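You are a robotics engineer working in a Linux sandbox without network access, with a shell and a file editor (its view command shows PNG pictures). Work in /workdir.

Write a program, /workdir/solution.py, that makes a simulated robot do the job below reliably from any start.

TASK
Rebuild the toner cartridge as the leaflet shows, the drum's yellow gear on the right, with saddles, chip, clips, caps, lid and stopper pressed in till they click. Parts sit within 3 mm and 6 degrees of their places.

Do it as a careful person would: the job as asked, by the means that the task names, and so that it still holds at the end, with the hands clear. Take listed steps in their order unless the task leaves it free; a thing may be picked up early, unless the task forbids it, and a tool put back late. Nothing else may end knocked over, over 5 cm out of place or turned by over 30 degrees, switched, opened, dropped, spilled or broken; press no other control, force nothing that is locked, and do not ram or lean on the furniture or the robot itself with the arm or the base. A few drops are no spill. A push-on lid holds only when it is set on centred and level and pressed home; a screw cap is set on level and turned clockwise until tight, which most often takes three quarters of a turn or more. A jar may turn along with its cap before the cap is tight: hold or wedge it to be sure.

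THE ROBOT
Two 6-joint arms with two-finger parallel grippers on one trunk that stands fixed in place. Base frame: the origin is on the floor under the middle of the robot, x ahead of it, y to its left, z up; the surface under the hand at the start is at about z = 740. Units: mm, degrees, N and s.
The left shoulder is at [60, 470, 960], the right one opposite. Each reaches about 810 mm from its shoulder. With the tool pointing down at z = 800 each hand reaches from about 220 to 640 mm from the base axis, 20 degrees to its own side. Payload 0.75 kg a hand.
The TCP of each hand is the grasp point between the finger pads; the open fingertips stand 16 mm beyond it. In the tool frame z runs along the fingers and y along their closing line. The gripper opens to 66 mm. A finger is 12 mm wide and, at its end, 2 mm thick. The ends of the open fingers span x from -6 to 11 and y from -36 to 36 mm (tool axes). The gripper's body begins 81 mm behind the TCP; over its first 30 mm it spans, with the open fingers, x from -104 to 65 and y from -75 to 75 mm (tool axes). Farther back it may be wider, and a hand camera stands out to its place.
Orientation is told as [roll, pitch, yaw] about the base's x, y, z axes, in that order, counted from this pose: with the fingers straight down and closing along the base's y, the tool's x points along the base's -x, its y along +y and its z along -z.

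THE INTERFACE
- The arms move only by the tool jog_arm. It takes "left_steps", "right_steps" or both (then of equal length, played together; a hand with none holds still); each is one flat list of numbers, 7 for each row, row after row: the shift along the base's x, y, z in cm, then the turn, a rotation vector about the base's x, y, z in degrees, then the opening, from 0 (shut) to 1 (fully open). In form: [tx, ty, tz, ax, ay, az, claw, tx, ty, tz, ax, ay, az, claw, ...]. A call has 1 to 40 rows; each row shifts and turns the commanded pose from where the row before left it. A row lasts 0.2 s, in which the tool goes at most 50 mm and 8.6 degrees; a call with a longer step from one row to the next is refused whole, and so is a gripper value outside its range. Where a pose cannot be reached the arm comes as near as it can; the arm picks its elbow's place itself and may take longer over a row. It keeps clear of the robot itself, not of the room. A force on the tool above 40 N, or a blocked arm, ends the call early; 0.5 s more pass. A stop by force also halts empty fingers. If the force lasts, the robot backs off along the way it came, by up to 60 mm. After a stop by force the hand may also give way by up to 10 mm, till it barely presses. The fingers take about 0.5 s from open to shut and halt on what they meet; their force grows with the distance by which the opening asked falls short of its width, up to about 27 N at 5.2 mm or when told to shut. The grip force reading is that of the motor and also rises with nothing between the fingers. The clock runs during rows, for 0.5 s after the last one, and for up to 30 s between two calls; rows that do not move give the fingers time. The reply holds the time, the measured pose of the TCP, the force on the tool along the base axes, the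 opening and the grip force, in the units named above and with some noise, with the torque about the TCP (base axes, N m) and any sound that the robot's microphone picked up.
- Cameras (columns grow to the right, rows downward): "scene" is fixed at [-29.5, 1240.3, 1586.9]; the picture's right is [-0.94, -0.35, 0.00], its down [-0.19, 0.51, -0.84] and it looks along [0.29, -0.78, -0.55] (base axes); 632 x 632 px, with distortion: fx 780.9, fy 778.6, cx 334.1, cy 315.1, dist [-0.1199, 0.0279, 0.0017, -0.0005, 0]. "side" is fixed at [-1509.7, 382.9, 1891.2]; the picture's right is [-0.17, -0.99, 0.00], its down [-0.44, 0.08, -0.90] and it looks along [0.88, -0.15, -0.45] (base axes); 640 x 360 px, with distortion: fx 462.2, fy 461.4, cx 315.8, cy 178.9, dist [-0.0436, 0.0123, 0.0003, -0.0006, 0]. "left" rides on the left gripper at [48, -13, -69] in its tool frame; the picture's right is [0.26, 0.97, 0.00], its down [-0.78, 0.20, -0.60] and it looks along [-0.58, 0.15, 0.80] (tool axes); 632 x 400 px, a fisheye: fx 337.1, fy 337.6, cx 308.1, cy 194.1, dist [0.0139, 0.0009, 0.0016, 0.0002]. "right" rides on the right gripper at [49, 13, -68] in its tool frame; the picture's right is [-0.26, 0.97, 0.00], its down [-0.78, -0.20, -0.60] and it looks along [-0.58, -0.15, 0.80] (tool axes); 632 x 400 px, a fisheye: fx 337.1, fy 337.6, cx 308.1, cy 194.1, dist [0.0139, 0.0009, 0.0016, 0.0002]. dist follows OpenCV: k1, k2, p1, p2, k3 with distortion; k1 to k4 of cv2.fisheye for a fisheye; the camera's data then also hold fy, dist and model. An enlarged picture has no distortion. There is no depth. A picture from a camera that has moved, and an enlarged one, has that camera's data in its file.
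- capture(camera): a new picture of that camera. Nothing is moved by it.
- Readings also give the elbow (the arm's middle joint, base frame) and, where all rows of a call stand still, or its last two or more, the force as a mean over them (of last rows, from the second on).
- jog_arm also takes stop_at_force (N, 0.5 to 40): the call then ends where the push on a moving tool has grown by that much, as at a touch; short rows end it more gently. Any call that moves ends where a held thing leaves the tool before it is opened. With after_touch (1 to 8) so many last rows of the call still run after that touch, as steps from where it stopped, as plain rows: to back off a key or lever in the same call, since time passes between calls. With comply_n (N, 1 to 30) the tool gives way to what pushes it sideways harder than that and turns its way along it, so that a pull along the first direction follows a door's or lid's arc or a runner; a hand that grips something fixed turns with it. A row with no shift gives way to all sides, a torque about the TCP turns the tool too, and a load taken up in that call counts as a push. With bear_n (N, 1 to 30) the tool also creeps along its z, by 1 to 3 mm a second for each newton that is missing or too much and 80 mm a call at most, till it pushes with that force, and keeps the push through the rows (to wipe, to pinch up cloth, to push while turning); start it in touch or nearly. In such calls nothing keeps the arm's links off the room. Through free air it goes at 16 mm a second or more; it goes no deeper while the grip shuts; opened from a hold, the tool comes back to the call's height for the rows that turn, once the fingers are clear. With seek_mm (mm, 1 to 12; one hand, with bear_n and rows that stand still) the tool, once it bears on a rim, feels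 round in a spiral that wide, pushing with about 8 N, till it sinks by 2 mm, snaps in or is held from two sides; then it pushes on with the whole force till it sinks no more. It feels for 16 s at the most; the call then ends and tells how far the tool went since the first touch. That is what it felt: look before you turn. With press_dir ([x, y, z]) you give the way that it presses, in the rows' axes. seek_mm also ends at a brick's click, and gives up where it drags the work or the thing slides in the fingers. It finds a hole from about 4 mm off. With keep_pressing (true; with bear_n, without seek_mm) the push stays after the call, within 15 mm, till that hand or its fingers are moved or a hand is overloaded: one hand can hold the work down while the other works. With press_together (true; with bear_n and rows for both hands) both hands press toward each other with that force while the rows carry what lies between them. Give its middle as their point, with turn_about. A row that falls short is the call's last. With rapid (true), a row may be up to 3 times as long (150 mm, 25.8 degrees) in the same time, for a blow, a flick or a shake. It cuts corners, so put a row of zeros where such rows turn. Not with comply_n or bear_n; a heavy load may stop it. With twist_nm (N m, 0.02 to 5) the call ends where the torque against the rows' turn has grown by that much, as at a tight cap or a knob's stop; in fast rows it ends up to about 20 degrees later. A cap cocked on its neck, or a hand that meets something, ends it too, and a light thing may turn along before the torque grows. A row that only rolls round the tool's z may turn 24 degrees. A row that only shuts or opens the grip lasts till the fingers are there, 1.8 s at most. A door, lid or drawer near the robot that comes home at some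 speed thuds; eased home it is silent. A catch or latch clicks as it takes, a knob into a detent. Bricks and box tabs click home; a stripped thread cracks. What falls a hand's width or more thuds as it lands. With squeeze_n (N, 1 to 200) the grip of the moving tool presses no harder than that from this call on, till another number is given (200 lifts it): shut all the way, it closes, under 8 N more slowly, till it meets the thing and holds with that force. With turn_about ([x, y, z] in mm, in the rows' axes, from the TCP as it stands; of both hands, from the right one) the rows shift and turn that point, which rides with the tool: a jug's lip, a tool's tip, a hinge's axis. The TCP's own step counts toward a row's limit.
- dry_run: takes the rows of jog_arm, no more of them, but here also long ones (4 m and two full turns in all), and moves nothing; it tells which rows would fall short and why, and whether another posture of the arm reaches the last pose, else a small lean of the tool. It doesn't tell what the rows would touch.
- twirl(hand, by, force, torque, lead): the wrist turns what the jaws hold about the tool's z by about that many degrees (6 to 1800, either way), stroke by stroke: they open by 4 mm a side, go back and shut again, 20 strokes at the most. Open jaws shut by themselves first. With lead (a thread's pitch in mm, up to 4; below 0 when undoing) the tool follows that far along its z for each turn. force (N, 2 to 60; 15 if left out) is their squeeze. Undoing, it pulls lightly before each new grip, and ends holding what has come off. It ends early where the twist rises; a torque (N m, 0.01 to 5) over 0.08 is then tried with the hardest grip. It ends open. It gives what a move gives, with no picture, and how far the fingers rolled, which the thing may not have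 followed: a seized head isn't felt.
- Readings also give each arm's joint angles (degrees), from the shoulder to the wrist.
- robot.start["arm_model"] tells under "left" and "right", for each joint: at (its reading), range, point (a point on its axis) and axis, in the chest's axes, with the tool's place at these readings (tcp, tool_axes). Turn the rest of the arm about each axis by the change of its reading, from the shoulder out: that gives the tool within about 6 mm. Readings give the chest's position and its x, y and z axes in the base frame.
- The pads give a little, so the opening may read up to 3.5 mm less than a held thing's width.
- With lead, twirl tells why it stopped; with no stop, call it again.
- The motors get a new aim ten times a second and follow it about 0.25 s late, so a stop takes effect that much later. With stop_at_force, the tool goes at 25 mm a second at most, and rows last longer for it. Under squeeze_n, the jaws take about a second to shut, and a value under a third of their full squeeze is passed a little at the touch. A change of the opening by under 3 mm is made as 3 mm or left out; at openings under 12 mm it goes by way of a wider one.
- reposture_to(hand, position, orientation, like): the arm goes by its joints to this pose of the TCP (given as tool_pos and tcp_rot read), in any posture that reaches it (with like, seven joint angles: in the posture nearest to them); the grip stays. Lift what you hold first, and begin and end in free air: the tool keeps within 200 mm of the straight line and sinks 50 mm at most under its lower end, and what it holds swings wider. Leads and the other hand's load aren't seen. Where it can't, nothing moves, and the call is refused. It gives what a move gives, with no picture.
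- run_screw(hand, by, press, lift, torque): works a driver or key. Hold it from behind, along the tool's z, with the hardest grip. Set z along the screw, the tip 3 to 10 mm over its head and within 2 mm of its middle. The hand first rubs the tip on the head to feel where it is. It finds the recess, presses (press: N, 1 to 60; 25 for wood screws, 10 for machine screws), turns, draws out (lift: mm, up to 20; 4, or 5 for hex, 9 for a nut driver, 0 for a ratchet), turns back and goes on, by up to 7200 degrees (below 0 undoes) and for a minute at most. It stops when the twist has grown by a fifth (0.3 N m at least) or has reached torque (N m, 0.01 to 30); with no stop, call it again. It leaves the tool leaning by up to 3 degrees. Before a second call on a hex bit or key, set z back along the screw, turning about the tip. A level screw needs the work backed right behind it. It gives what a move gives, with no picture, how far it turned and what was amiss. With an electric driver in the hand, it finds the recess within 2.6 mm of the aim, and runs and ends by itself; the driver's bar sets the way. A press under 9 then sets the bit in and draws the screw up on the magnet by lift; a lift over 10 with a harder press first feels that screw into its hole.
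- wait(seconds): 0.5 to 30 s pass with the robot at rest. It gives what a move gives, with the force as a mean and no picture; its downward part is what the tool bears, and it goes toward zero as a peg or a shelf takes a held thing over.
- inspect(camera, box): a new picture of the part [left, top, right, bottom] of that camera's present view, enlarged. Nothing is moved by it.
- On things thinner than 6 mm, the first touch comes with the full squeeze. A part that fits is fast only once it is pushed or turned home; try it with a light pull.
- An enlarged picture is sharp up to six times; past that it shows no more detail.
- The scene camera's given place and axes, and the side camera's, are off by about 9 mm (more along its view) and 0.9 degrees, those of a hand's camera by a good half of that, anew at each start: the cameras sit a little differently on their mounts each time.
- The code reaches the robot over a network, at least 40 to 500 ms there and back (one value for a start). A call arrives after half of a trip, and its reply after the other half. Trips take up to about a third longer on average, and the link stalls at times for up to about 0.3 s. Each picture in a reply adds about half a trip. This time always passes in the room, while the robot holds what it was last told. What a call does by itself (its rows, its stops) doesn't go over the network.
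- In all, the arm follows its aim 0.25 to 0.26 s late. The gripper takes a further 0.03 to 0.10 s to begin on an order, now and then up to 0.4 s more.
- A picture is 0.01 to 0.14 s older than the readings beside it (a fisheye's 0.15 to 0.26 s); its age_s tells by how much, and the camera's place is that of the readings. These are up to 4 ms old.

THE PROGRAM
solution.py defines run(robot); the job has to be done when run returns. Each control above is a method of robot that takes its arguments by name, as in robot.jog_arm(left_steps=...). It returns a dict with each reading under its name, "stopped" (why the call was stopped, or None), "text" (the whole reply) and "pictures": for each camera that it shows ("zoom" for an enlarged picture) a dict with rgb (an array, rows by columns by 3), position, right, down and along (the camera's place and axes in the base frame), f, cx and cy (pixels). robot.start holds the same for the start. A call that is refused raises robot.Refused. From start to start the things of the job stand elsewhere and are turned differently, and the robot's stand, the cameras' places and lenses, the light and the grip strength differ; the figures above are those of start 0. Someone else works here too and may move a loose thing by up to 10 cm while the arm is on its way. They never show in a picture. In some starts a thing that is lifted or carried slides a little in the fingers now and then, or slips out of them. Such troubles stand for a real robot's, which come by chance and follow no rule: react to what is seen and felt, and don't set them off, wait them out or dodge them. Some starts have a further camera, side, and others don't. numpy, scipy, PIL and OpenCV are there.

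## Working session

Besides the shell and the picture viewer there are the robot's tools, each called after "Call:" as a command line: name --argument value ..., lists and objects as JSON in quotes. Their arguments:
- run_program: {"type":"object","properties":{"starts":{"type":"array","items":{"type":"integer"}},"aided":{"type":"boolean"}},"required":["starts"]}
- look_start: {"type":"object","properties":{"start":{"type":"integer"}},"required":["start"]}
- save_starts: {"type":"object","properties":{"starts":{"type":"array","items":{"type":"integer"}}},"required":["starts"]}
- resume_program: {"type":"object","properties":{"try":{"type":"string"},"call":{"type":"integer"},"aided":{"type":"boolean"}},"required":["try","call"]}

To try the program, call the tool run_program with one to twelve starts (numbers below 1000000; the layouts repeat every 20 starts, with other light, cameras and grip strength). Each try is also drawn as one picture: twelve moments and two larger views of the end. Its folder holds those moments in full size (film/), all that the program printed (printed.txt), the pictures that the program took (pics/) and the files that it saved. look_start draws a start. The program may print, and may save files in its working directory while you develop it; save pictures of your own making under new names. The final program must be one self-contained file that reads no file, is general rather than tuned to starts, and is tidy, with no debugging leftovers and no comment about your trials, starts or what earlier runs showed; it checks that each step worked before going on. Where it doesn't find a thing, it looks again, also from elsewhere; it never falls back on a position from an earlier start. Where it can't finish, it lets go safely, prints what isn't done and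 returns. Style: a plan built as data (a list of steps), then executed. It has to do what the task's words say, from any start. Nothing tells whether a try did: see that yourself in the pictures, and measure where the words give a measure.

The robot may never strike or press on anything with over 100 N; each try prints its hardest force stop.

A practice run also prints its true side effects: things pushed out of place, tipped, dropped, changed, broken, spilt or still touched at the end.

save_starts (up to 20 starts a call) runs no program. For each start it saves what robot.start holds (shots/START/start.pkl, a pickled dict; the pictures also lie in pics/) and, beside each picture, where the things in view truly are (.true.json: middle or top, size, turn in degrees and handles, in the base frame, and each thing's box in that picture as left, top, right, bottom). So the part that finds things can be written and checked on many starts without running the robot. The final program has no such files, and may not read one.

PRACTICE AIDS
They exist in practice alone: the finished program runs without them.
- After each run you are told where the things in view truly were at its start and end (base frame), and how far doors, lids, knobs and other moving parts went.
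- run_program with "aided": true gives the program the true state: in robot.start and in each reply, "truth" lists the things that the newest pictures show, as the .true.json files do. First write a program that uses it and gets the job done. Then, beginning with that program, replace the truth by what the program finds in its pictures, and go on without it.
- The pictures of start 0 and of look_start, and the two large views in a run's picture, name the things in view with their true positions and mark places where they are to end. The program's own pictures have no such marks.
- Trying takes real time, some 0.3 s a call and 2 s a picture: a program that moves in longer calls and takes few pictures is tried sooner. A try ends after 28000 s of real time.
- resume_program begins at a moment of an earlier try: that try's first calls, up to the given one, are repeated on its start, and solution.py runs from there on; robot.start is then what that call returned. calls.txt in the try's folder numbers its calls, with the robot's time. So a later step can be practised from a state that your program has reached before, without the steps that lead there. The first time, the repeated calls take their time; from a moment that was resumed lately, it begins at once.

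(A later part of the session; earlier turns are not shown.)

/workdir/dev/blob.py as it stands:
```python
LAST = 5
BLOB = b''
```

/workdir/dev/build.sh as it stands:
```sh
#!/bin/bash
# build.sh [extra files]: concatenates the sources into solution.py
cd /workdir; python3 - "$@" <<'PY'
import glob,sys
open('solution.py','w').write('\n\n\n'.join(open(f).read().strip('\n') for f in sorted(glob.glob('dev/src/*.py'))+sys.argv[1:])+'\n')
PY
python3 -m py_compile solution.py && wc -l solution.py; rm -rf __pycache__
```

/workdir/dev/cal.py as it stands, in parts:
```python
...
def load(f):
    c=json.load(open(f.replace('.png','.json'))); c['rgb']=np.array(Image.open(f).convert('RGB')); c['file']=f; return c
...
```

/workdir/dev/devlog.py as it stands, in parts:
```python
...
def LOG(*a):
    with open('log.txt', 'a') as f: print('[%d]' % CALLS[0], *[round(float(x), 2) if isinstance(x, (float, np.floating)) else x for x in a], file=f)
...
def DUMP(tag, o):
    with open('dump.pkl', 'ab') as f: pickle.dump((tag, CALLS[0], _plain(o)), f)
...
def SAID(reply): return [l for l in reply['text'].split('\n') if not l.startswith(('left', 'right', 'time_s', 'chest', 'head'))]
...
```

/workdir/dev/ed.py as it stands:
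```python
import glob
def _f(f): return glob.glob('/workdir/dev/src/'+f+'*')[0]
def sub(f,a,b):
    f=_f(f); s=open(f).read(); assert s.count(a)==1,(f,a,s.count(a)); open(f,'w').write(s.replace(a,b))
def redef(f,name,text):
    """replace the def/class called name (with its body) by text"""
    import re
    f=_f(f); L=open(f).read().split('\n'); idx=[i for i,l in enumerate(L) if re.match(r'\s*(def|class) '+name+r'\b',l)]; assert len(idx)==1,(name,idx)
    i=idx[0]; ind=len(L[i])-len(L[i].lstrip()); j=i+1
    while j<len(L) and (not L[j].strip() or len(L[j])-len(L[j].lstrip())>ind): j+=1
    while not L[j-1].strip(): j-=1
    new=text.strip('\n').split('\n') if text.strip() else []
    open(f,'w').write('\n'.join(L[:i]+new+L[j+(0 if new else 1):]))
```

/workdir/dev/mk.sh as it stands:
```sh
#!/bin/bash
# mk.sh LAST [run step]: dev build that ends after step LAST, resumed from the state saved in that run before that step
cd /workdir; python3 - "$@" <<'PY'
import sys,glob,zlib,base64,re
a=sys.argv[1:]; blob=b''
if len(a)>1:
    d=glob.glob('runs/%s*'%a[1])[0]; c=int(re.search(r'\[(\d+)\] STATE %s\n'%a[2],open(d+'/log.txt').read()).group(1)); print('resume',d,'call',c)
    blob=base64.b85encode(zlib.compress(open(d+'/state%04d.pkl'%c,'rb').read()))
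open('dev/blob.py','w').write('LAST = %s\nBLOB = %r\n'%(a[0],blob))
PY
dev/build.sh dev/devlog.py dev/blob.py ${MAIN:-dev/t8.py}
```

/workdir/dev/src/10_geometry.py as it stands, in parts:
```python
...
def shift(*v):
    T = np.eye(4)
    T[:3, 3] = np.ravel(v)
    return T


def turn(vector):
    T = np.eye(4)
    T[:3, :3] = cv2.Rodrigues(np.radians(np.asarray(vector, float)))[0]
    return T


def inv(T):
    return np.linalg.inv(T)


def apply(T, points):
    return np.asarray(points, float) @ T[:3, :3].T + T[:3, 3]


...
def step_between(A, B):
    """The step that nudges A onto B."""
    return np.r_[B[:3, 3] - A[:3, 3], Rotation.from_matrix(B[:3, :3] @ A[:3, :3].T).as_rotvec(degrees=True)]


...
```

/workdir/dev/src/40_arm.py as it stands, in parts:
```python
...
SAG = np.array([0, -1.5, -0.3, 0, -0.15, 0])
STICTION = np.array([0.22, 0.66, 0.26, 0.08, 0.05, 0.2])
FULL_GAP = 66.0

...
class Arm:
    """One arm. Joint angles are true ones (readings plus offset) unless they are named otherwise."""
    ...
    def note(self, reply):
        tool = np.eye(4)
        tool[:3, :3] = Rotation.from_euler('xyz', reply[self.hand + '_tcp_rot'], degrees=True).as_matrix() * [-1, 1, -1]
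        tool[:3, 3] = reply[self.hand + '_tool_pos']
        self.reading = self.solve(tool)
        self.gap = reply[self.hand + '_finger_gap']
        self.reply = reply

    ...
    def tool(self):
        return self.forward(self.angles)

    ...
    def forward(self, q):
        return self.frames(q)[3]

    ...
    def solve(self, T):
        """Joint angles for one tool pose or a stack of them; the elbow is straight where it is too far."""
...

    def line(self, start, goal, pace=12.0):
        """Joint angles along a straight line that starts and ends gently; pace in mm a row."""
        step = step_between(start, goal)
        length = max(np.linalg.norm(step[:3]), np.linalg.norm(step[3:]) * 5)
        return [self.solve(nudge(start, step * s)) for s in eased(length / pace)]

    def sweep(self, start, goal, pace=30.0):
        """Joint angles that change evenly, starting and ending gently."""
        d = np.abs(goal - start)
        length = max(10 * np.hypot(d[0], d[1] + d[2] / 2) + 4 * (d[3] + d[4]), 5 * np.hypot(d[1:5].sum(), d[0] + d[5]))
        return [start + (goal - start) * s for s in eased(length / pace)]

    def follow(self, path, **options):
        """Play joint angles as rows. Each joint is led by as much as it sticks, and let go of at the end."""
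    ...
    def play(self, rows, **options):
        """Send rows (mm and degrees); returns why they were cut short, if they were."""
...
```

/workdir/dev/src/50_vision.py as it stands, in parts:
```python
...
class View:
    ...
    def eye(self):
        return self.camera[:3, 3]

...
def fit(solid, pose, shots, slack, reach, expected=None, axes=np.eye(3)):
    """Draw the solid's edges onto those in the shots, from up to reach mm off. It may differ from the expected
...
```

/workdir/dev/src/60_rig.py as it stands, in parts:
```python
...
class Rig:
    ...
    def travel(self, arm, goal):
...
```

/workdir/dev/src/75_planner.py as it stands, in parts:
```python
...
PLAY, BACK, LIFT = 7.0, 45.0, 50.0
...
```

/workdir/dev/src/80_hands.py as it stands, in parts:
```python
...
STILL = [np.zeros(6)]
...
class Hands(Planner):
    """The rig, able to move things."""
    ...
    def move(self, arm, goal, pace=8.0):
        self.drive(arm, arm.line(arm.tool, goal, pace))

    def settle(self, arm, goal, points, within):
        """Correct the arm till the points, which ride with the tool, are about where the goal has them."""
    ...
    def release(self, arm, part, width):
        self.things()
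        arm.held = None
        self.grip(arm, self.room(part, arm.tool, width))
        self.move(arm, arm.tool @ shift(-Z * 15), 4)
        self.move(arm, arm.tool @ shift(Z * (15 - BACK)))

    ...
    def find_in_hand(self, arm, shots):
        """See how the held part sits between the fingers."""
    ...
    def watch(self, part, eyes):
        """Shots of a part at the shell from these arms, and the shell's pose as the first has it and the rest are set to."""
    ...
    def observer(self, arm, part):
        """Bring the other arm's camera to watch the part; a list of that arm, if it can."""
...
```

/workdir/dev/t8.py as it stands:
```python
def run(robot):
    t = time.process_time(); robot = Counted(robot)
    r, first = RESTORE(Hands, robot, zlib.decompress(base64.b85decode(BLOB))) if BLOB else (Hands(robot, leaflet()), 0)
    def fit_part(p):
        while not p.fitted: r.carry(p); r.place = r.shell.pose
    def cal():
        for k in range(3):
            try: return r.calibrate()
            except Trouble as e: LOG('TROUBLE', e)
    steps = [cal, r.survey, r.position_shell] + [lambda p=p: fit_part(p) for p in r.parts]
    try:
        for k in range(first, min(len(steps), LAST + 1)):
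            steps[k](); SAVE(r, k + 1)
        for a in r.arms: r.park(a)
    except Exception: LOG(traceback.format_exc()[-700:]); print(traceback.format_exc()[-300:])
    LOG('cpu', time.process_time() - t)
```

```bash
cd /workdir; python3 - <<'E'
import pickle,numpy as np,glob
np.set_printoptions(precision=2,suppress=True,linewidth=170)
d=pickle.load(open('/workdir/runs/015_start16/data.pkl','rb'))
for n,r in d:
    print(n); print(r[:22:(1 if len(r)<22 else 1)])
E
```

```text
zero1
[[ 1.3   1.9  -2.5  -0.05  0.55  0.11 -0.17  0.86 -1.07  0.51  0.61 -0.46]
 [ 1.1   1.8  -2.7  -0.05  0.55  0.11 -0.16  0.85 -0.99  0.51  0.56 -0.46]
 [ 1.    1.6  -3.2  -0.05  0.55  0.11 -0.16  0.85 -0.9   0.52  0.46 -0.48]
 [ 0.8   1.5  -3.4  -0.13  0.61  0.23 -0.16  0.9  -0.95  0.54  0.57 -0.58]
 [ 0.7   1.4  -3.7  -0.13  0.61  0.23 -0.16  0.9  -0.9   0.54  0.51 -0.59]
 [ 0.2   1.4  -3.7  -0.13  0.61  0.23 -0.11  0.85 -0.8   0.54  0.46 -0.54]
 [ 0.1   1.3  -3.9  -0.13  0.61  0.23 -0.11  0.85 -0.75  0.54  0.41 -0.55]
 [ 0.    1.2  -4.1  -0.21  0.68  0.24 -0.11  0.9  -0.81  0.55  0.52 -0.55]]
zero4
[[-0.    1.3  -4.4  -0.21  0.68  0.24 -0.1   0.94 -0.82  0.55  0.5  -0.55]
 [-0.1   1.2  -4.6  -0.21  0.68  0.24 -0.1   0.93 -0.77  0.55  0.45 -0.55]
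 [-0.2   1.2  -4.8  -0.28  0.74  0.25 -0.09  1.   -0.86  0.55  0.57 -0.54]
 [-0.5   1.   -4.8  -0.28  0.74  0.25 -0.08  0.94 -0.75  0.55  0.52 -0.53]
 [-0.6   1.   -5.   -0.28  0.74  0.25 -0.07  0.95 -0.72  0.56  0.48 -0.53]
 [-0.7   0.9  -5.1  -0.28  0.74  0.25 -0.07  0.93 -0.67  0.56  0.45 -0.53]
 [-0.7   0.9  -5.3  -0.28  0.74  0.25 -0.07  0.95 -0.66  0.56  0.42 -0.54]
 [-0.6   0.9  -5.5  -0.36  0.8   0.26 -0.08  1.04 -0.79  0.56  0.56 -0.55]]
down.5
[[ -0.7    0.9   -5.7   -0.36   0.8    0.36  -0.08   1.05  -0.77   0.58   0.54  -0.65]
 [ -0.8    0.9   -5.8   -0.36   0.8    0.36  -0.07   1.05  -0.75   0.58   0.52  -0.65]
 [ -0.5    1.2   -6.    -0.28   0.74   0.35  -0.07   1.09  -0.76   0.58   0.4   -0.65]
 [ -0.7    1.2   -6.3   -0.28   0.74   0.35  -0.05   1.1   -0.71   0.58   0.34  -0.64]
 [ -0.8    1.2   -6.5   -0.28   0.74   0.35  -0.04   1.11  -0.69   0.58   0.3   -0.64]
 [ -0.8    1.2   -6.7   -0.28   0.74   0.35  -0.04   1.12  -0.68   0.59   0.28  -0.64]
 [ -0.5    1.4   -7.2   -0.21   0.68   0.34  -0.05   1.17  -0.65   0.59   0.1   -0.67]
 [ -0.6    1.4   -7.4   -0.21   0.68   0.34  -0.04   1.18  -0.63   0.59   0.07  -0.66]
 [ -0.2    1.9   -7.6   -0.05   0.55   0.31  -0.04   1.2   -0.6    0.59  -0.18  -0.66]
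 [ -0.2    2.    -7.7   -0.13   0.61   0.33  -0.04   1.28  -0.74   0.59  -0.02  -0.65]
 [  0.1    2.4   -8.     0.02   0.49   0.3   -0.03   1.28  -0.66   0.59  -0.3   -0.66]
 [ -0.7    2.    -9.4   -0.13   0.61   0.33   0.01   1.39  -0.58   0.61  -0.3   -0.64]
 [ -0.8    1.9   -9.6   -0.13   0.61   0.33   0.01   1.39  -0.52   0.61  -0.34  -0.65]
 [ -0.7    2.1   -9.8   -0.05   0.55   0.31   0.02   1.39  -0.47   0.61  -0.5   -0.65]
 [ -0.5    1.9  -10.2   -0.13   0.61   0.33  -0.02   1.47  -0.56   0.62  -0.39  -0.69]
 [ -0.6    1.7  -11.8   -0.13   0.61   0.33  -0.02   1.59  -0.42   0.65  -0.64  -0.73]
 [ -0.6    1.8  -12.    -0.13   0.61   0.33  -0.01   1.62  -0.44   0.65  -0.65  -0.73]
 [ -0.8    1.8  -12.2   -0.13   0.61   0.33   0.01   1.62  -0.4    0.65  -0.7   -0.72]
 [ -0.7    1.9  -12.4   -0.13   0.61   0.33   0.     1.67  -0.44   0.65  -0.7   -0.72]
 [ -0.6    2.   -13.8   -0.13   0.61   0.33  -0.     1.82  -0.43   0.67  -0.87  -0.75]]
up.5
[[ -0.7    2.   -14.    -0.13   0.61   0.33   0.01   1.83  -0.41   0.67  -0.9   -0.75]
 [ -0.8    1.8  -14.2   -0.21   0.68   0.34   0.     1.87  -0.44   0.67  -0.8   -0.75]
 [ -0.8    1.8  -14.3   -0.21   0.68   0.34   0.     1.88  -0.44   0.67  -0.82  -0.76]
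 [ -0.8    1.4  -14.5   -0.28   0.74   0.35  -0.03   1.9   -0.44   0.68  -0.73  -0.79]
 [ -0.8    1.3  -14.6   -0.28   0.74   0.35  -0.04   1.89  -0.41   0.68  -0.76  -0.8 ]
 [ -1.4    0.9  -14.9   -0.44   0.87   0.37  -0.01   1.92  -0.41   0.69  -0.58  -0.79]
 [ -1.7    0.6  -15.    -0.51   0.93   0.38  -0.01   1.91  -0.38   0.69  -0.5   -0.79]
 [ -1.7    0.6  -15.    -0.51   0.93   0.38  -0.01   1.91  -0.38   0.69  -0.5   -0.79]
 [ -1.8    0.5  -15.    -0.51   0.93   0.38  -0.     1.89  -0.34   0.69  -0.52  -0.79]
 [ -1.8    0.5  -15.    -0.51   0.93   0.38  -0.     1.89  -0.34   0.69  -0.52  -0.79]
 [ -2.3    0.   -14.9   -0.67   1.05   0.41   0.     1.87  -0.34   0.69  -0.3   -0.78]
 [ -1.9    0.5  -14.8   -0.51   0.93   0.38   0.01   1.86  -0.32   0.69  -0.51  -0.77]
 [ -2.1    0.2  -14.8   -0.59   0.99   0.39   0.     1.85  -0.32   0.69  -0.4   -0.78]
 [ -2.3   -0.   -14.8   -0.67   1.05   0.41   0.     1.86  -0.34   0.69  -0.29  -0.77]
 [ -2.3    0.   -14.7   -0.67   1.05   0.41   0.     1.85  -0.35   0.69  -0.28  -0.77]
 [ -2.3    0.   -14.7   -0.67   1.05   0.41   0.     1.85  -0.35   0.69  -0.28  -0.77]
 [ -2.8   -0.5  -14.6   -0.82   1.18   0.43   0.01   1.83  -0.35   0.69  -0.06  -0.76]
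 [ -2.7   -0.5  -14.5   -0.82   1.18   0.43   0.     1.83  -0.37   0.69  -0.03  -0.77]
 [ -2.9   -1.2  -14.4   -0.9    1.24   0.44  -0.03   1.76  -0.26   0.7    0.04  -0.81]
 [ -2.9   -1.1  -14.3   -0.9    1.24   0.44  -0.02   1.76  -0.3    0.7    0.06  -0.8 ]
 [ -2.9   -1.1  -14.1   -0.9    1.24   0.44  -0.02   1.74  -0.3    0.69   0.09  -0.79]
 [ -3.1   -1.4  -14.    -0.97   1.31   0.45  -0.03   1.73  -0.3    0.7    0.2   -0.8 ]]
x.3
[[ -3.6   -1.4  -12.1   -1.13   1.43   0.57   0.01   1.61  -0.52   0.68   0.74  -0.81]
 [ -3.5   -1.6  -11.8   -1.13   1.43   0.57  -0.02   1.57  -0.5    0.68   0.76  -0.83]
 [ -3.5   -1.5  -11.5   -1.13   1.43   0.57  -0.01   1.55  -0.53   0.67   0.82  -0.82]
 [ -3.4   -1.6  -11.3   -1.13   1.43   0.57  -0.02   1.53  -0.53   0.67   0.84  -0.83]
 [ -3.3   -1.5  -11.    -1.05   1.37   0.56  -0.02   1.47  -0.47   0.67   0.74  -0.83]
 [ -3.3   -1.6  -10.7   -1.2    1.5    0.59  -0.04   1.54  -0.69   0.66   1.09  -0.82]
 [ -3.1   -1.4  -10.3   -1.13   1.43   0.57  -0.04   1.49  -0.68   0.66   1.03  -0.82]
 [ -3.1   -1.1   -9.8   -1.05   1.37   0.56  -0.02   1.43  -0.67   0.65   0.97  -0.79]
 [ -2.8   -0.9   -9.4   -1.05   1.37   0.56  -0.03   1.45  -0.79   0.64   1.08  -0.78]
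 [ -2.7   -1.    -9.1   -0.97   1.31   0.55  -0.04   1.36  -0.68   0.64   0.95  -0.8 ]
 [ -2.6   -1.    -8.8   -0.97   1.31   0.55  -0.05   1.34  -0.71   0.64   1.    -0.8 ]
 [ -2.1   -0.8   -8.5   -0.97   1.31   0.55  -0.09   1.39  -0.87   0.63   1.12  -0.82]
 [ -1.9   -0.6   -8.2   -0.97   1.31   0.55  -0.09   1.42  -0.98   0.63   1.2   -0.81]
 [ -1.7   -0.5   -8.1   -0.9    1.24   0.54  -0.1    1.38  -0.93   0.63   1.09  -0.82]
 [ -0.9   -1.    -7.6   -0.97   1.31   0.45  -0.21   1.4   -1.07   0.62   1.31  -0.81]
 [ -0.6   -0.8   -7.3   -0.9    1.24   0.44  -0.22   1.37  -1.08   0.61   1.25  -0.82]
 [ -0.7   -0.4   -6.8   -0.82   1.18   0.43  -0.18   1.31  -1.07   0.6    1.19  -0.77]
 [ -0.4   -0.2   -6.6   -0.82   1.18   0.43  -0.2    1.35  -1.19   0.6    1.27  -0.77]
 [  0.1   -0.1   -6.4   -0.82   1.18   0.43  -0.24   1.4   -1.32   0.6    1.36  -0.8 ]
 [  0.9    0.4   -5.3   -0.68   1.2    0.42  -0.32   1.39  -1.53   0.71   1.48  -0.91]
 [  1.1    0.6   -5.1   -0.6    1.13   0.41  -0.32   1.37  -1.51   0.7    1.39  -0.91]
 [  1.9    0.2   -4.9   -0.6    1.13   0.41  -0.42   1.37  -1.56   0.71   1.45  -1.01]]
-x.3 slow
[[ 2.5   0.5  -4.2  -0.53  1.07  0.4  -0.45  1.35 -1.67  0.7   1.48 -1.02]
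 [ 2.7   0.7  -4.1  -0.53  1.07  0.4  -0.46  1.4  -1.77  0.7   1.54 -1.02]
 [ 3.1   0.8  -3.9  -0.45  1.01  0.38 -0.49  1.37 -1.77  0.7   1.46 -1.04]
 [ 3.3   0.9  -4.   -0.45  1.01  0.38 -0.5   1.42 -1.83  0.7   1.48 -1.05]
 [ 3.4   1.1  -4.   -0.37  0.94  0.37 -0.49  1.4  -1.79  0.7   1.35 -1.05]
 [ 3.2   0.9  -4.2  -0.37  0.94  0.37 -0.49  1.37 -1.68  0.71  1.28 -1.05]
 [ 3.1   0.8  -4.3  -0.37  0.94  0.37 -0.48  1.35 -1.63  0.71  1.25 -1.06]
 [ 2.8   0.6  -4.7  -0.45  1.01  0.38 -0.47  1.39 -1.62  0.71  1.3  -1.05]
 [ 2.5   0.5  -5.2  -0.44  0.87  0.37 -0.41  1.33 -1.41  0.6   1.04 -0.95]
 [ 2.    0.6  -5.3  -0.44  0.87  0.37 -0.35  1.3  -1.34  0.59  0.99 -0.9 ]
 [ 1.6   0.7  -5.4  -0.44  0.87  0.47 -0.31  1.29 -1.3   0.6   0.96 -0.97]
 [ 1.3   0.6  -5.5  -0.51  0.93  0.48 -0.3   1.32 -1.32  0.6   1.07 -0.95]
 [ 0.4  -0.4  -6.9  -0.59  0.99  0.39 -0.28  1.26 -0.93  0.62  0.81 -0.88]
 [-0.9   0.1  -7.1  -0.67  1.05  0.51 -0.13  1.28 -0.94  0.61  0.89 -0.83]
 [-1.2  -0.   -7.1  -0.67  1.05  0.51 -0.11  1.24 -0.85  0.62  0.85 -0.81]
 [-1.4  -0.1  -7.2  -0.67  1.05  0.51 -0.09  1.21 -0.78  0.62  0.81 -0.81]
 [-2.4  -0.6  -8.   -0.74  1.12  0.42 -0.03  1.17 -0.53  0.62  0.68 -0.67]
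 [-2.6  -0.7  -8.   -0.74  1.12  0.52 -0.02  1.14 -0.48  0.63  0.67 -0.77]
 [-4.   -0.   -7.9  -0.74  1.12  0.42  0.16  1.08 -0.4   0.59  0.61 -0.47]
 [-4.4  -0.4  -8.4  -0.82  1.18  0.43  0.17  1.09 -0.31  0.6   0.62 -0.48]
 [-4.8  -0.5  -8.5  -0.82  1.18  0.43  0.2   1.05 -0.2   0.61  0.55 -0.46]
 [-6.   -0.   -8.7  -0.82  1.18  0.43  0.35  1.02 -0.11  0.59  0.47 -0.31]]
down2
[[ -9.8   -1.   -10.5   -0.74   1.12   0.42   0.65   0.62   1.04   0.62  -0.41  -0.1 ]
 [ -9.9   -0.8  -10.4   -0.67   1.05   0.41   0.68   0.57   1.11   0.61  -0.54  -0.08]
 [-10.3    0.2  -10.8   -0.51   0.93   0.48   0.79   0.61   1.15   0.61  -0.81  -0.08]
 [-10.1    0.6  -10.9   -0.36   0.8    0.46   0.8    0.59   1.23   0.61  -1.07  -0.07]
 [ -9.7    0.9  -11.3   -0.21   0.68   0.44   0.79   0.6    1.32   0.61  -1.37  -0.09]
 [ -9.5    1.4  -11.7   -0.05   0.55   0.41   0.81   0.62   1.39   0.61  -1.66  -0.08]
 [ -9.7    1.8  -11.9    0.02   0.49   0.4    0.86   0.62   1.44   0.6   -1.82  -0.03]
 [ -9.5    2.2  -13.6    0.1    0.42   0.29   0.88   0.8    1.48   0.6   -2.15   0.06]
 [ -9.4    2.2  -14.8    0.1    0.42   0.29   0.87   0.93   1.5    0.62  -2.3    0.03]
 [ -9.7    2.3  -17.1    0.1    0.42   0.29   0.91   1.14   1.61   0.65  -2.62   0.01]
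 [ -9.7    2.   -18.7    0.24   0.44   0.28   0.85   1.21   1.86   0.81  -3.03  -0.17]
 [-10.     1.9  -21.     0.16   0.5    0.19   0.88   1.44   1.91   0.83  -3.23  -0.08]
 [-10.1    1.9  -23.2    0.02   0.49   0.2    0.92   1.71   1.87   0.72  -3.36  -0.01]
 [-10.1    1.9  -24.9    0.02   0.49   0.2    0.92   1.89   1.92   0.74  -3.58  -0.05]
 [-10.3    2.   -27.5    0.09   0.56   0.1    0.91   2.14   2.02   0.9   -3.95  -0.08]]
```

```bash
cd /workdir; cat > dev/t9.py <<'E'
import pickle
def j6(a): return np.array([a[0],a[1],a[3],a[4],a[5],a[6]],float)
def run(robot):
    down=turn(Y*180); data={}
    l=Arm(robot,'left'); a=Arm(robot,'right'); l.twin=a; a.twin=l
    l.follow(l.sweep(l.angles,l.solve(shift(280,470,980)@down)))
    T=shift(340,-30,860)@turn(X*10)@turn(Z*-40)@down
    a.follow(a.sweep(a.angles,a.solve(shift(0,0,60)@T))+a.line(shift(0,0,60)@T,T))
    e=np.eye(6); cmd=a.reading+SAG
    def rec(name):
        r=a.reply
        data.setdefault(name,[]).append(np.r_[r['time_s'],cmd,a.reading,j6(r['right_joint angles']),r['right_tool_pos'],r['right_tcp_rot'],r.get('right_mean force',r['right_contact_force']),r['right_ft_torque']])
    def go(name,*qs):
        nonlocal cmd
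        A=[a.forward(q) for q in (cmd,*qs)]
        s=a.play([step_between(u,v) for u,v in zip(A,A[1:])]); cmd=qs[-1]; rec(name)
        if s: print(name,s)
    def rest(name,n=3,s=20):
        for k in range(n): a.note(robot.wait(seconds=s)); rec(name)
    rest('rest0',12,5); print(a.reply['text'])
    for k in range(16): q=cmd+0.1*e[5]; go('q6',q,q,q)
    rest('r',1)
    for k in range(24): q=cmd+0.06*e[4]; go('q5',q,q,q)
    for k in range(24): q=cmd+0.06*e[4]*(1 if k<10 else -1); go('q5w2',q-0.4*e[1],q,q,q)
    for k in range(24): q=cmd+0.06*e[4]*(1 if k<10 else -1); go('q5w6',q+2*e[5],q,q,q)
    rest('r',2)
    for j,d,n in ((3,.06,12),(0,.06,12),(2,.08,12),(1,.12,12)):
        for k in range(3*n): q=cmd+d*e[j]*(1 if k<n else -1); go('j%d'%j,q+2*e[5],q,q,q)
        rest('c%d'%j,10,4); rest('r',2)
    pickle.dump(data,open('data.pkl','wb'))
E
dev/build.sh dev/t9.py
```

```text
1539 solution.py
```

Call:
run_program --starts '[16]'

```text
start 16: the program ran to its end; ended at 885 s after 298 calls; force stops 0; side effects: none; picture: runs/024_start16/film.png
truly, at the start (base frame, mm): cartridge shell middle [452.0, 20.0, 763.0], turned -91.0 degrees; charge roller middle [311.0, 276.0, 762.0], turned -71.0 degrees; toner auger middle [360.0, 292.0, 763.0], turned -71.0 degrees; developer roller middle [409.0, 309.0, 763.0], turned -71.0 degrees; imaging drum middle [459.0, 326.0, 768.0], turned -71.0 degrees; drum wiper middle [341.0, -397.0, 746.0], turned 29.0 degrees; drum cover middle [503.0, -320.0, 745.0], turned -90.0 degrees; white roller saddle middle [307.0, 114.0, 746.0], turned 85.0 degrees; wiper clip middle [423.0, -208.0, 746.0], turned 97.0 degrees; bearing cap middle [318.0, -42.0, 746.0], turned 168.0 degrees; blue roller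 saddle middle [332.0, 46.0, 746.0], turned -117.0 degrees; wiper clip middle [345.0, -162.0, 746.0], turned 109.0 degrees; bearing cap middle [258.0, -93.0, 750.0], turned -28.0 degrees; counter chip middle [262.0, -16.0, 744.0], turned 178.0 degrees; hopper lid middle [574.0, -284.0, 750.0], turned 87.0 degrees; hopper stopper middle [335.0, -242.0, 750.0], turned -112.0 degrees
truly, at the end (base frame, mm): cartridge shell middle [452.0, 20.0, 763.0], turned -91.0 degrees; charge roller middle [311.0, 276.0, 762.0], turned -71.0 degrees; toner auger middle [360.0, 292.0, 763.0], turned -71.0 degrees; developer roller middle [409.0, 309.0, 763.0], turned -71.0 degrees; imaging drum middle [459.0, 326.0, 768.0], turned -71.0 degrees; drum wiper middle [341.0, -397.0, 746.0], turned 29.0 degrees; drum cover middle [503.0, -320.0, 745.0], turned -90.0 degrees; white roller saddle middle [307.0, 114.0, 746.0], turned 85.0 degrees; wiper clip middle [423.0, -208.0, 746.0], turned 97.0 degrees; bearing cap middle [318.0, -42.0, 746.0], turned 168.0 degrees; blue roller saddle middle [332.0, 46.0, 746.0], turned -117.0 degrees; wiper clip middle [345.0, -162.0, 746.0], turned 109.0 degrees; bearing cap middle [258.0, -93.0, 750.0], turned -28.0 degrees; counter chip middle [262.0, -16.0, 744.0], turned 178.0 degrees; hopper lid middle [574.0, -284.0, 750.0], turned 87.0 degrees; hopper stopper middle [335.0, -242.0, 750.0], turned -112.0 degrees
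time_s: 90.9
left_tool_pos: [279.0, 469.5, 980.2]
left_tcp_rot: [0.6, -0.7, 0.1]
left_contact_force: [-0.9, -0.3, -1.0]
left_mean force: [-0.28, 0.16, 0.2]
left_ft_torque: [0.01, -0.02, -0.01]
left_finger_gap: 65.9
left_grip_force: 0.0
left_joint angles: [0.7, -25.2, 0.0, 130.0, -0.6, 74.5, 0.8]
left_elbow: [-14.0, 471.1, 1257.1]
right_tool_pos: [341.7, -29.2, 859.6]
right_tcp_rot: [7.2, 6.8, -39.3]
right_contact_force: [0.8, 0.1, -0.3]
right_mean force: [0.08, -0.05, 0.01]
right_ft_torque: [-0.01, 0.04, -0.02]
right_finger_gap: 65.9
right_grip_force: 0.0
right_joint angles: [55.1, 34.7, 0.0, 78.2, 7.2, 59.6, 91.5]
right_elbow: [186.0, -289.9, 1173.0]
chest position: [0.0, -0.0, 960.0]
chest axes: [[1.0, 0.0, 0.0], [0.0, 1.0, 0.0], [0.0, 0.0, 1.0]]
head pan, tilt: [0.1, 55.5]
```

```bash
cd /workdir; python3 - <<'E'
import pickle,numpy as np,glob
np.set_printoptions(precision=2,suppress=True,linewidth=190)
D=pickle.load(open('/workdir/runs/024_start16/data.pkl','rb'))
D={k:np.array(v) for k,v in D.items()}
r=D['rest0']; print(np.c_[r[:,0],r[:,7:13]-r[0,7:13],r[:,19:22]-r[0,19:22],r[:,25:31]])
r=D['q6']; print('q6',r[:,12]-r[0,12], r[:,24])
for k in ('q5','q5w2','q5w6'):
    r=D[k]; print(k); print(np.c_[r[:,5]-r[0,5],r[:,7:13]-r[0,7:13],r[:,17]-r[0,17],r[:,19:22]-r[0,19:22]])
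E
```

```text
[[26.7   0.    0.    0.    0.    0.    0.    0.    0.    0.   -0.29 -0.54 -0.43  0.05 -0.06  0.04]
 [32.5   0.   -0.01 -0.01 -0.    0.01  0.    0.    0.    0.1  -0.11 -0.25 -0.32  0.05 -0.03  0.02]
 [38.5   0.   -0.02 -0.01 -0.    0.03  0.    0.    0.    0.2  -0.07 -0.3  -0.13  0.05  0.    0.02]
 [44.3   0.   -0.02 -0.02 -0.    0.04  0.01  0.    0.    0.3   0.04 -0.14 -0.1   0.01  0.    0.02]
 [50.1   0.01 -0.03 -0.01 -0.02  0.03  0.12  0.    0.    0.3  -0.05 -0.14 -0.28 -0.01  0.01  0.02]
 [55.9  -0.04 -0.03 -0.01 -0.01  0.03  0.07  0.3  -0.2   0.3   0.12  0.08 -0.19  0.03  0.    0.02]
 [61.8  -0.04 -0.03 -0.01 -0.01  0.03  0.07  0.3  -0.2   0.3   0.08  0.07  0.05  0.03 -0.01  0.01]
 [67.6  -0.04 -0.03 -0.01 -0.01  0.03  0.07  0.3  -0.2   0.3  -0.04 -0.14 -0.05  0.01 -0.01  0.02]
 [73.4  -0.04 -0.03 -0.01 -0.01  0.03  0.07  0.3  -0.2   0.3   0.15 -0.13  0.03  0.02 -0.01  0.02]
 [79.2  -0.04 -0.04 -0.02 -0.01  0.05  0.08  0.3  -0.2   0.4   0.16  0.07 -0.13  0.05  0.   -0.01]
 [85.1  -0.04 -0.04 -0.02 -0.01  0.05  0.08  0.3  -0.2   0.4   0.14  0.04  0.05  0.03  0.04  0.  ]
 [90.9  -0.04 -0.04 -0.02 -0.01  0.05  0.08  0.3  -0.2   0.4   0.08 -0.05  0.01 -0.01  0.04 -0.02]]
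q6 [ 0.   -0.   -0.02 -0.02 -0.02 -0.03 -0.03  0.32  0.32  0.43  0.78  0.78  0.79  0.81  1.15  1.16] [-39.4 -39.4 -39.4 -39.4 -39.4 -39.6 -39.6 -39.8 -39.8 -39.9 -40.3 -40.3 -40.3 -40.4 -40.7 -40.7]
q5
[[ 0.    0.    0.    0.    0.    0.    0.    0.    0.    0.    0.  ]
 [ 0.06  0.    0.    0.    0.    0.    0.    0.    0.    0.    0.  ]
 [ 0.12  0.    0.    0.    0.    0.    0.    0.    0.    0.    0.  ]
 [ 0.18 -0.   -0.01  0.02 -0.   -0.12 -0.   -0.1   0.2   0.2   0.  ]
 [ 0.24  0.    0.03 -0.03 -0.02 -0.01  0.11 -0.1   0.1   0.1  -0.1 ]
 [ 0.3   0.01  0.01  0.03 -0.01 -0.05  0.11 -0.1   0.    0.   -0.2 ]
 [ 0.36  0.03  0.01  0.1   0.02  0.37  0.1   0.4  -1.4  -1.3  -0.8 ]
 [ 0.42  0.03  0.    0.09  0.02  0.39  0.11  0.4  -1.4  -1.3  -0.7 ]
 [ 0.48  0.03  0.    0.09  0.02  0.39  0.11  0.4  -1.4  -1.3  -0.7 ]
 [ 0.54  0.02 -0.01  0.12  0.02  0.38  0.1   0.4  -1.4  -1.4  -0.7 ]
 [ 0.6   0.02 -0.04  0.17  0.02  0.35  0.1   0.4  -1.5  -1.5  -0.7 ]
 [ 0.66  0.02  0.03  0.06  0.02  0.5   0.1   0.4  -1.5  -1.5  -0.8 ]
 [ 0.72  0.02 -0.04  0.2   0.02  0.33  0.09  0.3  -1.5  -1.6  -0.8 ]
 [ 0.78 -0.02  0.05 -0.01  0.16  1.13  0.1   0.9  -2.7  -2.9  -0.8 ]
 [ 0.84 -0.02 -0.02  0.1   0.16  0.99  0.1   1.   -2.7  -2.9  -0.7 ]
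 [ 0.9  -0.02 -0.01  0.05  0.16  1.03  0.11  1.   -2.6  -2.8  -0.6 ]
 [ 0.96 -0.03  0.01  0.03  0.16  1.04  0.1   1.   -2.5  -2.8  -0.6 ]
 [ 1.02 -0.03 -0.    0.03  0.16  1.05  0.1   1.   -2.5  -2.8  -0.5 ]
 [ 1.08 -0.04  0.01  0.01  0.16  1.06  0.09  1.   -2.4  -2.8  -0.5 ]
 [ 1.14 -0.04 -0.02  0.05  0.16  1.04  0.09  1.   -2.5  -2.9  -0.5 ]
 [ 1.2  -0.04 -0.03  0.09  0.16  1.01  0.08  1.   -2.5  -3.   -0.6 ]
 [ 1.26 -0.07 -0.15  0.26 -0.03  1.19  0.02  1.2  -2.6  -4.6  -0.5 ]
 [ 1.32 -0.07 -0.15  0.26 -0.03  1.19  0.02  1.2  -2.6  -4.6  -0.5 ]
 [ 1.38 -0.07 -0.14  0.23 -0.04  1.22  0.03  1.2  -2.6  -4.5  -0.4 ]]
q5w2
[[ 0.    0.    0.    0.    0.    0.    0.    0.    0.    0.    0.  ]
 [ 0.06  0.03  0.03 -0.15  0.03  0.81  0.03  0.8  -1.6  -1.4   0.2 ]
 [ 0.12  0.04 -0.01 -0.08  0.2   0.05  0.07  0.2  -0.7   0.8   0.5 ]
 [ 0.18  0.    0.08 -0.21  0.01  0.42  0.01  0.4  -0.4  -0.3   0.2 ]
 [ 0.24 -0.01  0.06 -0.18  0.02  0.52 -0.    0.5  -0.6  -0.7   0.2 ]
 [ 0.3  -0.01  0.02 -0.11  0.01  0.38 -0.    0.5  -0.5  -0.6   0.2 ]
 [ 0.36 -0.01  0.01 -0.08  0.01  0.37 -0.01  0.5  -0.5  -0.7   0.2 ]
 [ 0.42 -0.01 -0.   -0.03  0.02  0.52  0.08  0.6  -1.   -1.3   0.  ]
 [ 0.48 -0.03 -0.02 -0.03  0.14  0.73  0.02  0.8  -1.6  -1.7   0.1 ]
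 [ 0.54 -0.04 -0.   -0.08  0.15  0.87  0.01  0.9  -1.7  -1.9   0.2 ]
 [ 0.48 -0.04 -0.02 -0.05  0.15  0.86  0.    0.9  -1.7  -2.    0.2 ]
 [ 0.42 -0.04 -0.03 -0.06  0.15  0.87  0.    1.   -1.7  -2.    0.3 ]
 [ 0.36 -0.05 -0.05 -0.04  0.15  0.88 -0.    1.   -1.7  -2.1   0.4 ]
 [ 0.3  -0.07 -0.06 -0.06  0.14  0.81 -0.02  0.9  -1.3  -1.9   0.6 ]
 [ 0.24 -0.06 -0.05 -0.13  0.36  0.76 -0.08  0.8  -1.6  -1.    1.  ]
 [ 0.18 -0.07 -0.05 -0.13  0.12  0.38 -0.1   0.4  -0.1  -0.5   1.  ]
 [ 0.12 -0.09 -0.04 -0.15  0.13  0.49 -0.12  0.5  -0.2  -0.8   1.  ]
 [ 0.06 -0.07 -0.09 -0.04  0.11  0.03 -0.09  0.2   0.4   0.1   1.  ]
 [ 0.   -0.09 -0.03 -0.14  0.12  0.28 -0.12  0.4   0.3  -0.3   1.  ]
 [-0.06 -0.1   0.   -0.24  0.12  0.44 -0.12  0.4   0.3  -0.4   1.1 ]
 [-0.12 -0.11 -0.05 -0.14  0.13  0.4  -0.14  0.4   0.2  -0.7   1.1 ]
 [-0.18 -0.12 -0.08 -0.11  0.11  0.38 -0.04  0.5   0.2  -0.8   1.2 ]
 [-0.24 -0.13 -0.1  -0.08  0.12  0.48 -0.06  0.5   0.   -1.2   1.2 ]
 [-0.3  -0.13 -0.12 -0.04  0.22  0.15 -0.1   0.2   0.4  -0.3   1.3 ]]
q5w6
[[ 0.    0.    0.    0.    0.    0.    0.    0.    0.    0.    0.  ]
 [ 0.06 -0.01 -0.01  0.02 -0.11 -0.19 -0.06 -0.2   0.7   0.2   0.  ]
 [ 0.12 -0.03  0.02 -0.06  0.01  0.15 -0.03  0.    0.1  -0.3   0.1 ]
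 [ 0.18 -0.04  0.01 -0.07 -0.12  0.24  0.21  0.1   0.3  -0.8   0.1 ]
 [ 0.24 -0.06 -0.03  0.    0.23  0.02 -0.15  0.   -0.1   0.1   0.3 ]
 [ 0.3  -0.05 -0.02  0.05  0.03 -0.19 -0.37 -0.2   0.6   0.1   0.  ]
 [ 0.36 -0.05  0.04 -0.08 -0.23  0.23  0.25  0.1   0.6  -1.   -0.1 ]
 [ 0.42 -0.09  0.01 -0.04 -0.08  0.44 -0.05  0.4   0.   -1.6  -0.1 ]
 [ 0.48 -0.05  0.01 -0.04 -0.22  0.04  0.05  0.    0.9  -0.6   0.  ]
 [ 0.54 -0.08 -0.02  0.07  0.01  0.05  0.01  0.1   0.3  -0.8  -0.2 ]
 [ 0.48 -0.12  0.    0.03  0.03  0.09 -0.23  0.1   0.5  -0.9  -0.2 ]
 [ 0.42 -0.12 -0.    0.04  0.01  0.07 -0.03  0.    0.6  -0.9  -0.2 ]
 [ 0.36 -0.1  -0.03  0.07  0.04  0.18 -0.23  0.2   0.1  -1.2  -0.2 ]
 [ 0.3  -0.1  -0.03  0.09 -0.1  -0.04 -0.06  0.    0.8  -0.9  -0.2 ]
 [ 0.24 -0.11 -0.03  0.07 -0.01 -0.05  0.08 -0.1   0.8  -0.7  -0.1 ]
 [ 0.18 -0.12 -0.06  0.09 -0.13 -0.13  0.13 -0.1   1.3  -0.8   0.1 ]
 [ 0.12 -0.13 -0.03  0.04  0.05  0.23 -0.35  0.2   0.3  -1.3   0.  ]
 [ 0.06 -0.13 -0.02 -0.01  0.11 -0.16 -0.17 -0.2   1.1   0.1   0.3 ]
 [ 0.   -0.16 -0.   -0.01  0.11 -0.28 -0.21 -0.3   1.6   0.2   0.2 ]
 [-0.06 -0.12 -0.04  0.    0.03 -0.02 -0.32  0.    0.9  -0.4   0.4 ]
 [-0.12 -0.15  0.   -0.04 -0.03 -0.08  0.16 -0.1   1.5  -0.4   0.2 ]
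 [-0.18 -0.13 -0.02 -0.   -0.13 -0.46 -0.07 -0.5   2.3   0.4   0.3 ]
 [-0.24 -0.12 -0.01 -0.08 -0.02 -0.2   0.   -0.3   1.7   0.3   0.6 ]
 [-0.3  -0.15 -0.03  0.   -0.17 -0.48  0.23 -0.4   2.6   0.3   0.4 ]]
```

```bash
cd /workdir; export OMP_NUM_THREADS=1; cat > dev/a1.py <<'E'
exec(open('/workdir/dev/lib.py').read())
class R: start=pickle.load(open('/workdir/shots/16/start.pkl','rb'))
a=Arm(R,'right')
def jac(q):
    T=a.forward(q); return np.array([step_between(T,a.forward(q+1e-3*e))*1e3 for e in np.eye(6)]).T*np.r_[[.0572958]*3,1,1,1][:,None]
D=pickle.load(open('/workdir/runs/024_start16/data.pkl','rb'))
D={k:np.array(v) for k,v in D.items()}
if __name__=='__main__':
  for j in (0,1,2,3):
    r=np.r_[D['j%d'%j],D['c%d'%j]]; tau=np.array([jac(x[7:13]).T@x[25:31] for x in r])
    print('joint',j); print('cmd',r[:,1+j]-r[0,1+j]); print('q  ',r[:,7+j]-r[0,7+j]); print('tau',tau[:,j])
    u=(r[:,1+j]-r[:,7+j]); print('kp',np.polyfit(np.radians(u),tau[:,j],1)[0], 1/np.polyfit(tau[:,j],np.radians(u),1)[0])
E
python3 dev/a1.py
```

```text
joint 0
cmd [ 0.    0.06  0.12  0.18  0.24  0.3   0.36  0.42  0.48  0.54  0.6   0.66  0.6   0.54  0.48  0.42  0.36  0.3   0.24  0.18  0.12  0.06  0.   -0.06 -0.12 -0.18 -0.24 -0.3
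 -0.36 -0.42 -0.48 -0.54 -0.6  -0.66 -0.72 -0.78 -0.78 -0.78 -0.78 -0.78 -0.78 -0.78 -0.78 -0.78 -0.78 -0.78]
q   [ 0.    0.03  0.04  0.11  0.18  0.15  0.26  0.37  0.36  0.41  0.5   0.64  0.66  0.65  0.64  0.64  0.66  0.64  0.57  0.49  0.44  0.4   0.32  0.28  0.19  0.2   0.09  0.01
 -0.06 -0.1  -0.11 -0.22 -0.21 -0.31 -0.42 -0.42 -0.5  -0.54 -0.54 -0.56 -0.59 -0.6  -0.61 -0.63 -0.64 -0.66]
tau [-0.34 -0.12 -0.12 -0.28 -0.41 -0.07 -0.25 -0.44 -0.18 -0.23 -0.16 -0.12 -0.06 -0.24 -0.15  0.11  0.23  0.37  0.2   0.24  0.06  0.04  0.06  0.09  0.21  0.15  0.09  0.34
  0.17  0.34  0.2   0.14  0.36  0.44  0.28  0.03  0.2   0.24  0.16  0.15  0.14  0.09  0.08  0.08  0.03  0.02]
kp -59.138910610026095 -86.368807803396
joint 1
cmd [ 0.    0.12  0.24  0.36  0.48  0.6   0.72  0.84  0.96  1.08  1.2   1.32  1.2   1.08  0.96  0.84  0.72  0.6   0.48  0.36  0.24  0.12  0.   -0.12 -0.24 -0.36 -0.48 -0.6
 -0.72 -0.84 -0.96 -1.08 -1.2  -1.32 -1.44 -1.56 -1.56 -1.56 -1.56 -1.56 -1.56 -1.56 -1.56 -1.56 -1.56 -1.56]
q   [ 0.   -0.07 -0.06  0.01  0.19  0.29  0.35  0.46  0.58  0.64  0.87  1.05  1.07  1.12  1.06  1.03  1.03  1.05  1.03  0.97  0.96  0.94  0.76  0.75  0.73  0.54  0.51  0.31
  0.15  0.12 -0.26 -0.29 -0.33 -0.38 -0.46 -0.84 -0.95 -0.97 -1.06 -1.1  -1.22 -1.25 -1.35 -1.38 -1.45 -1.47]
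tau [-0.61 -0.45 -0.96  0.04 -0.32  0.03 -0.38 -0.24 -0.71 -0.45 -0.54 -0.06 -0.22 -0.05 -0.17 -0.1   0.33  0.11  0.61  0.3   0.81  0.22  0.02  1.17  1.86  1.03  0.96  1.15
  0.49  0.42 -0.22  0.42  0.79  1.04  1.02  0.38  0.23  0.32  0.41  0.37  0.28  0.29  0.27  0.24  0.39  0.22]
kp -54.366692412933396 -83.1206934681443
joint 2
cmd [ 0.    0.08  0.16  0.24  0.32  0.4   0.48  0.56  0.64  0.72  0.8   0.88  0.8   0.72  0.64  0.56  0.48  0.4   0.32  0.24  0.16  0.08  0.   -0.08 -0.16 -0.24 -0.32 -0.4
 -0.48 -0.56 -0.64 -0.72 -0.8  -0.88 -0.96 -1.04 -1.04 -1.04 -1.04 -1.04 -1.04 -1.04 -1.04 -1.04 -1.04 -1.04]
q   [ 0.    0.02  0.08  0.18  0.2   0.2   0.04  0.09  0.2   0.68  0.77  0.64  0.68  0.74  0.65  0.68  0.67  0.41  0.43  0.45  0.38  0.44  0.4   0.34  0.29  0.29  0.22  0.04
 -0.08 -0.17 -0.16 -0.14 -0.45 -0.45 -0.38 -0.45 -0.55 -0.71 -0.68 -0.76 -0.8  -0.73 -0.77 -0.77 -0.81 -0.81]
tau [ 1.1  -0.24 -0.84 -0.96 -0.98  0.25  0.5  -0.88 -0.78 -1.67 -1.05 -0.31  0.33  0.77  2.11  0.74  0.12  0.79  0.9   0.15  0.87  0.51  0.38  0.73  0.87  0.12  2.03  2.19
  1.93  2.32  1.54  1.28  2.49  1.19  0.49  1.04  0.96  0.78  0.73  0.51  0.37  0.31  0.23  0.11  0.15  0.13]
kp -109.98681359799309 -331.37850728133805
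joint 3
cmd [ 0.    0.06  0.12  0.18  0.24  0.3   0.36  0.42  0.48  0.54  0.6   0.66  0.6   0.54  0.48  0.42  0.36  0.3   0.24  0.18  0.12  0.06  0.   -0.06 -0.12 -0.18 -0.24 -0.3
 -0.36 -0.42 -0.48 -0.54 -0.6  -0.66 -0.72 -0.78 -0.78 -0.78 -0.78 -0.78 -0.78 -0.78 -0.78 -0.78 -0.78 -0.78]
q   [ 0.    0.02  0.11 -0.15 -0.03  0.2   0.33  0.31  0.3   0.33  0.55  0.53  0.45  0.41  0.45  0.2   0.33  0.2   0.25  0.1  -0.02 -0.14 -0.12 -0.23 -0.34 -0.25 -0.45 -0.46
 -0.57 -0.68 -0.54 -0.69 -0.92 -0.88 -0.93 -0.85 -0.74 -0.73 -0.73 -0.73 -0.74 -0.74 -0.74 -0.74 -0.74 -0.74]
tau [ 0.09  0.06  0.04  0.01 -0.04  0.05  0.04  0.09  0.14 -0.01  0.03  0.12  0.02  0.07  0.01  0.07  0.06  0.08 -0.    0.06  0.15  0.05  0.11  0.02  0.1   0.1  -0.04 -0.02
  0.09  0.02  0.09  0.08  0.11  0.06  0.13 -0.02  0.07  0.01  0.    0.08  0.06  0.03  0.02  0.04  0.01  0.01]
kp 3.173013381028661 187.45839922109388
```

```bash
cd /workdir; cat > /tmp/e.py <<'E'
exec(open('/workdir/dev/ed.py').read())
sub('40',"FULL_GAP = 66.0","STIFFNESS = np.array([43, 265, 227, 78, 37, 10.4])\nFULL_GAP = 66.0")
sub('40',"    def line(self, start","""    def yielding(self, point, force):
        \"\"\"How far each joint's command must lie beyond it for a point of the tool to push with that force.\"\"\"
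        local = apply(inv(self.tool), point)
        levers = np.array([apply(self.forward(self.angles + 0.01 * e), local) - point for e in np.eye(6)]) * np.degrees(0.1)
        return np.degrees(levers @ force / STIFFNESS)

    def line(self, start""")
E
python3 /tmp/e.py; cat > dev/t10.py <<'E'
def insert(self, part, transfer):
    arm, seat = transfer.arm, inv(self.place) @ transfer.end
    shell, eyes = self.shell.pose, [arm]
    ends = np.array([part.solid.middle + X * k * (part.solid.high[0] if part.kind.long else 0) for k in (-1, 1)])
    def above(height): return shift(Z * (height - part.drop)) @ shell @ seat @ arm.grasp
    def miss(): return (apply(arm.tool @ inv(arm.grasp), ends) - apply(shell @ seat, ends))[0]
    def F(): return np.array(arm.reply.get(arm.hand + '_mean force', arm.reply[arm.hand + '_contact_force']))
    self.travel(arm, above(LIFT))
    for height in (part.entry + 8, part.entry + 3):
        shots, shell = self.watch(part, eyes)
        self.find_in_hand(arm, shots)
        self.move(arm, above(height), 6)
        self.settle(arm, above(height), apply(inv(arm.grasp), ends), 1.5 if height > part.entry + 5 else 0.8)
        if height > part.entry + 5: eyes += self.observer(arm, part)
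    shots, shell = self.watch(part, eyes); self.find_in_hand(arm, shots)
    for k in range(6):
        self.settle(arm, above(part.entry + 2), apply(inv(arm.grasp), ends), 0.8)
        LOG('hover', miss(), F())
        goal = above(part.entry - 3.5)
        arm.follow(arm.line(arm.tool, goal, 3)); LOG('peck', miss(), F(), SAID(arm.reply))
        if miss()[2] < part.entry - 1.2: break
        a, b = arm.forward(arm.solve(goal) - arm.offset + SAG), arm.forward(arm.reading + SAG)
        arm.play([step_between(a, b)] + STILL); LOG('relax', miss(), F())
    shots, s2 = self.watch(part, eyes); self.find_in_hand(arm, shots); LOG('seen', miss())
    cmd = arm.solve(goal)
    def to(q):
        nonlocal cmd
        a, b = arm.forward(cmd - arm.offset + SAG), arm.forward(q - arm.offset + SAG); cmd = q
        return arm.play([step_between(a, b) / 3] * 3 + STILL * 3)
    xy = arm.tool.copy()
    for f in (3, 6, 9, 12, 15, 18, 21, 24, 27, 30):
        goal = xy.copy(); goal[2, 3] = arm.tool[2, 3]
        s = to(arm.solve(goal) + arm.yielding(apply(arm.tool @ inv(arm.grasp), part.solid.middle), -Z * f))
        LOG('press', f, s, miss(), F(), step_between(xy, arm.tool)[3:], arm.gap, SAID(arm.reply))
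        if s or 'click' in arm.reply['text']: break
    to(arm.angles); LOG('eased', miss(), F())
    shots, s2 = self.watch(part, eyes); self.find_in_hand(arm, shots); LOG('seen', miss())
    self.release(arm, part, transfer.width)
    shots, shell = self.watch(part, eyes)
    pose, found = fit(part.solid, shell @ seat @ shift(-Z * part.drop), shots, (2, 2, 2, 3, 3, 3), 3)
    LOG('  seated', found, step_between(shell @ seat @ shift(-Z * part.drop), pose))
    DUMP('seated', [(part.name, shot, shell @ seat @ shift(-Z * part.drop), pose) for shot in shots])
    part.fitted = True
Hands.insert = insert
E
cat dev/t8.py >> dev/t10.py; MAIN=dev/t10.py dev/mk.sh 5 023_start16 3
```

```text
resume runs/023_start16 call 199
1629 solution.py
```

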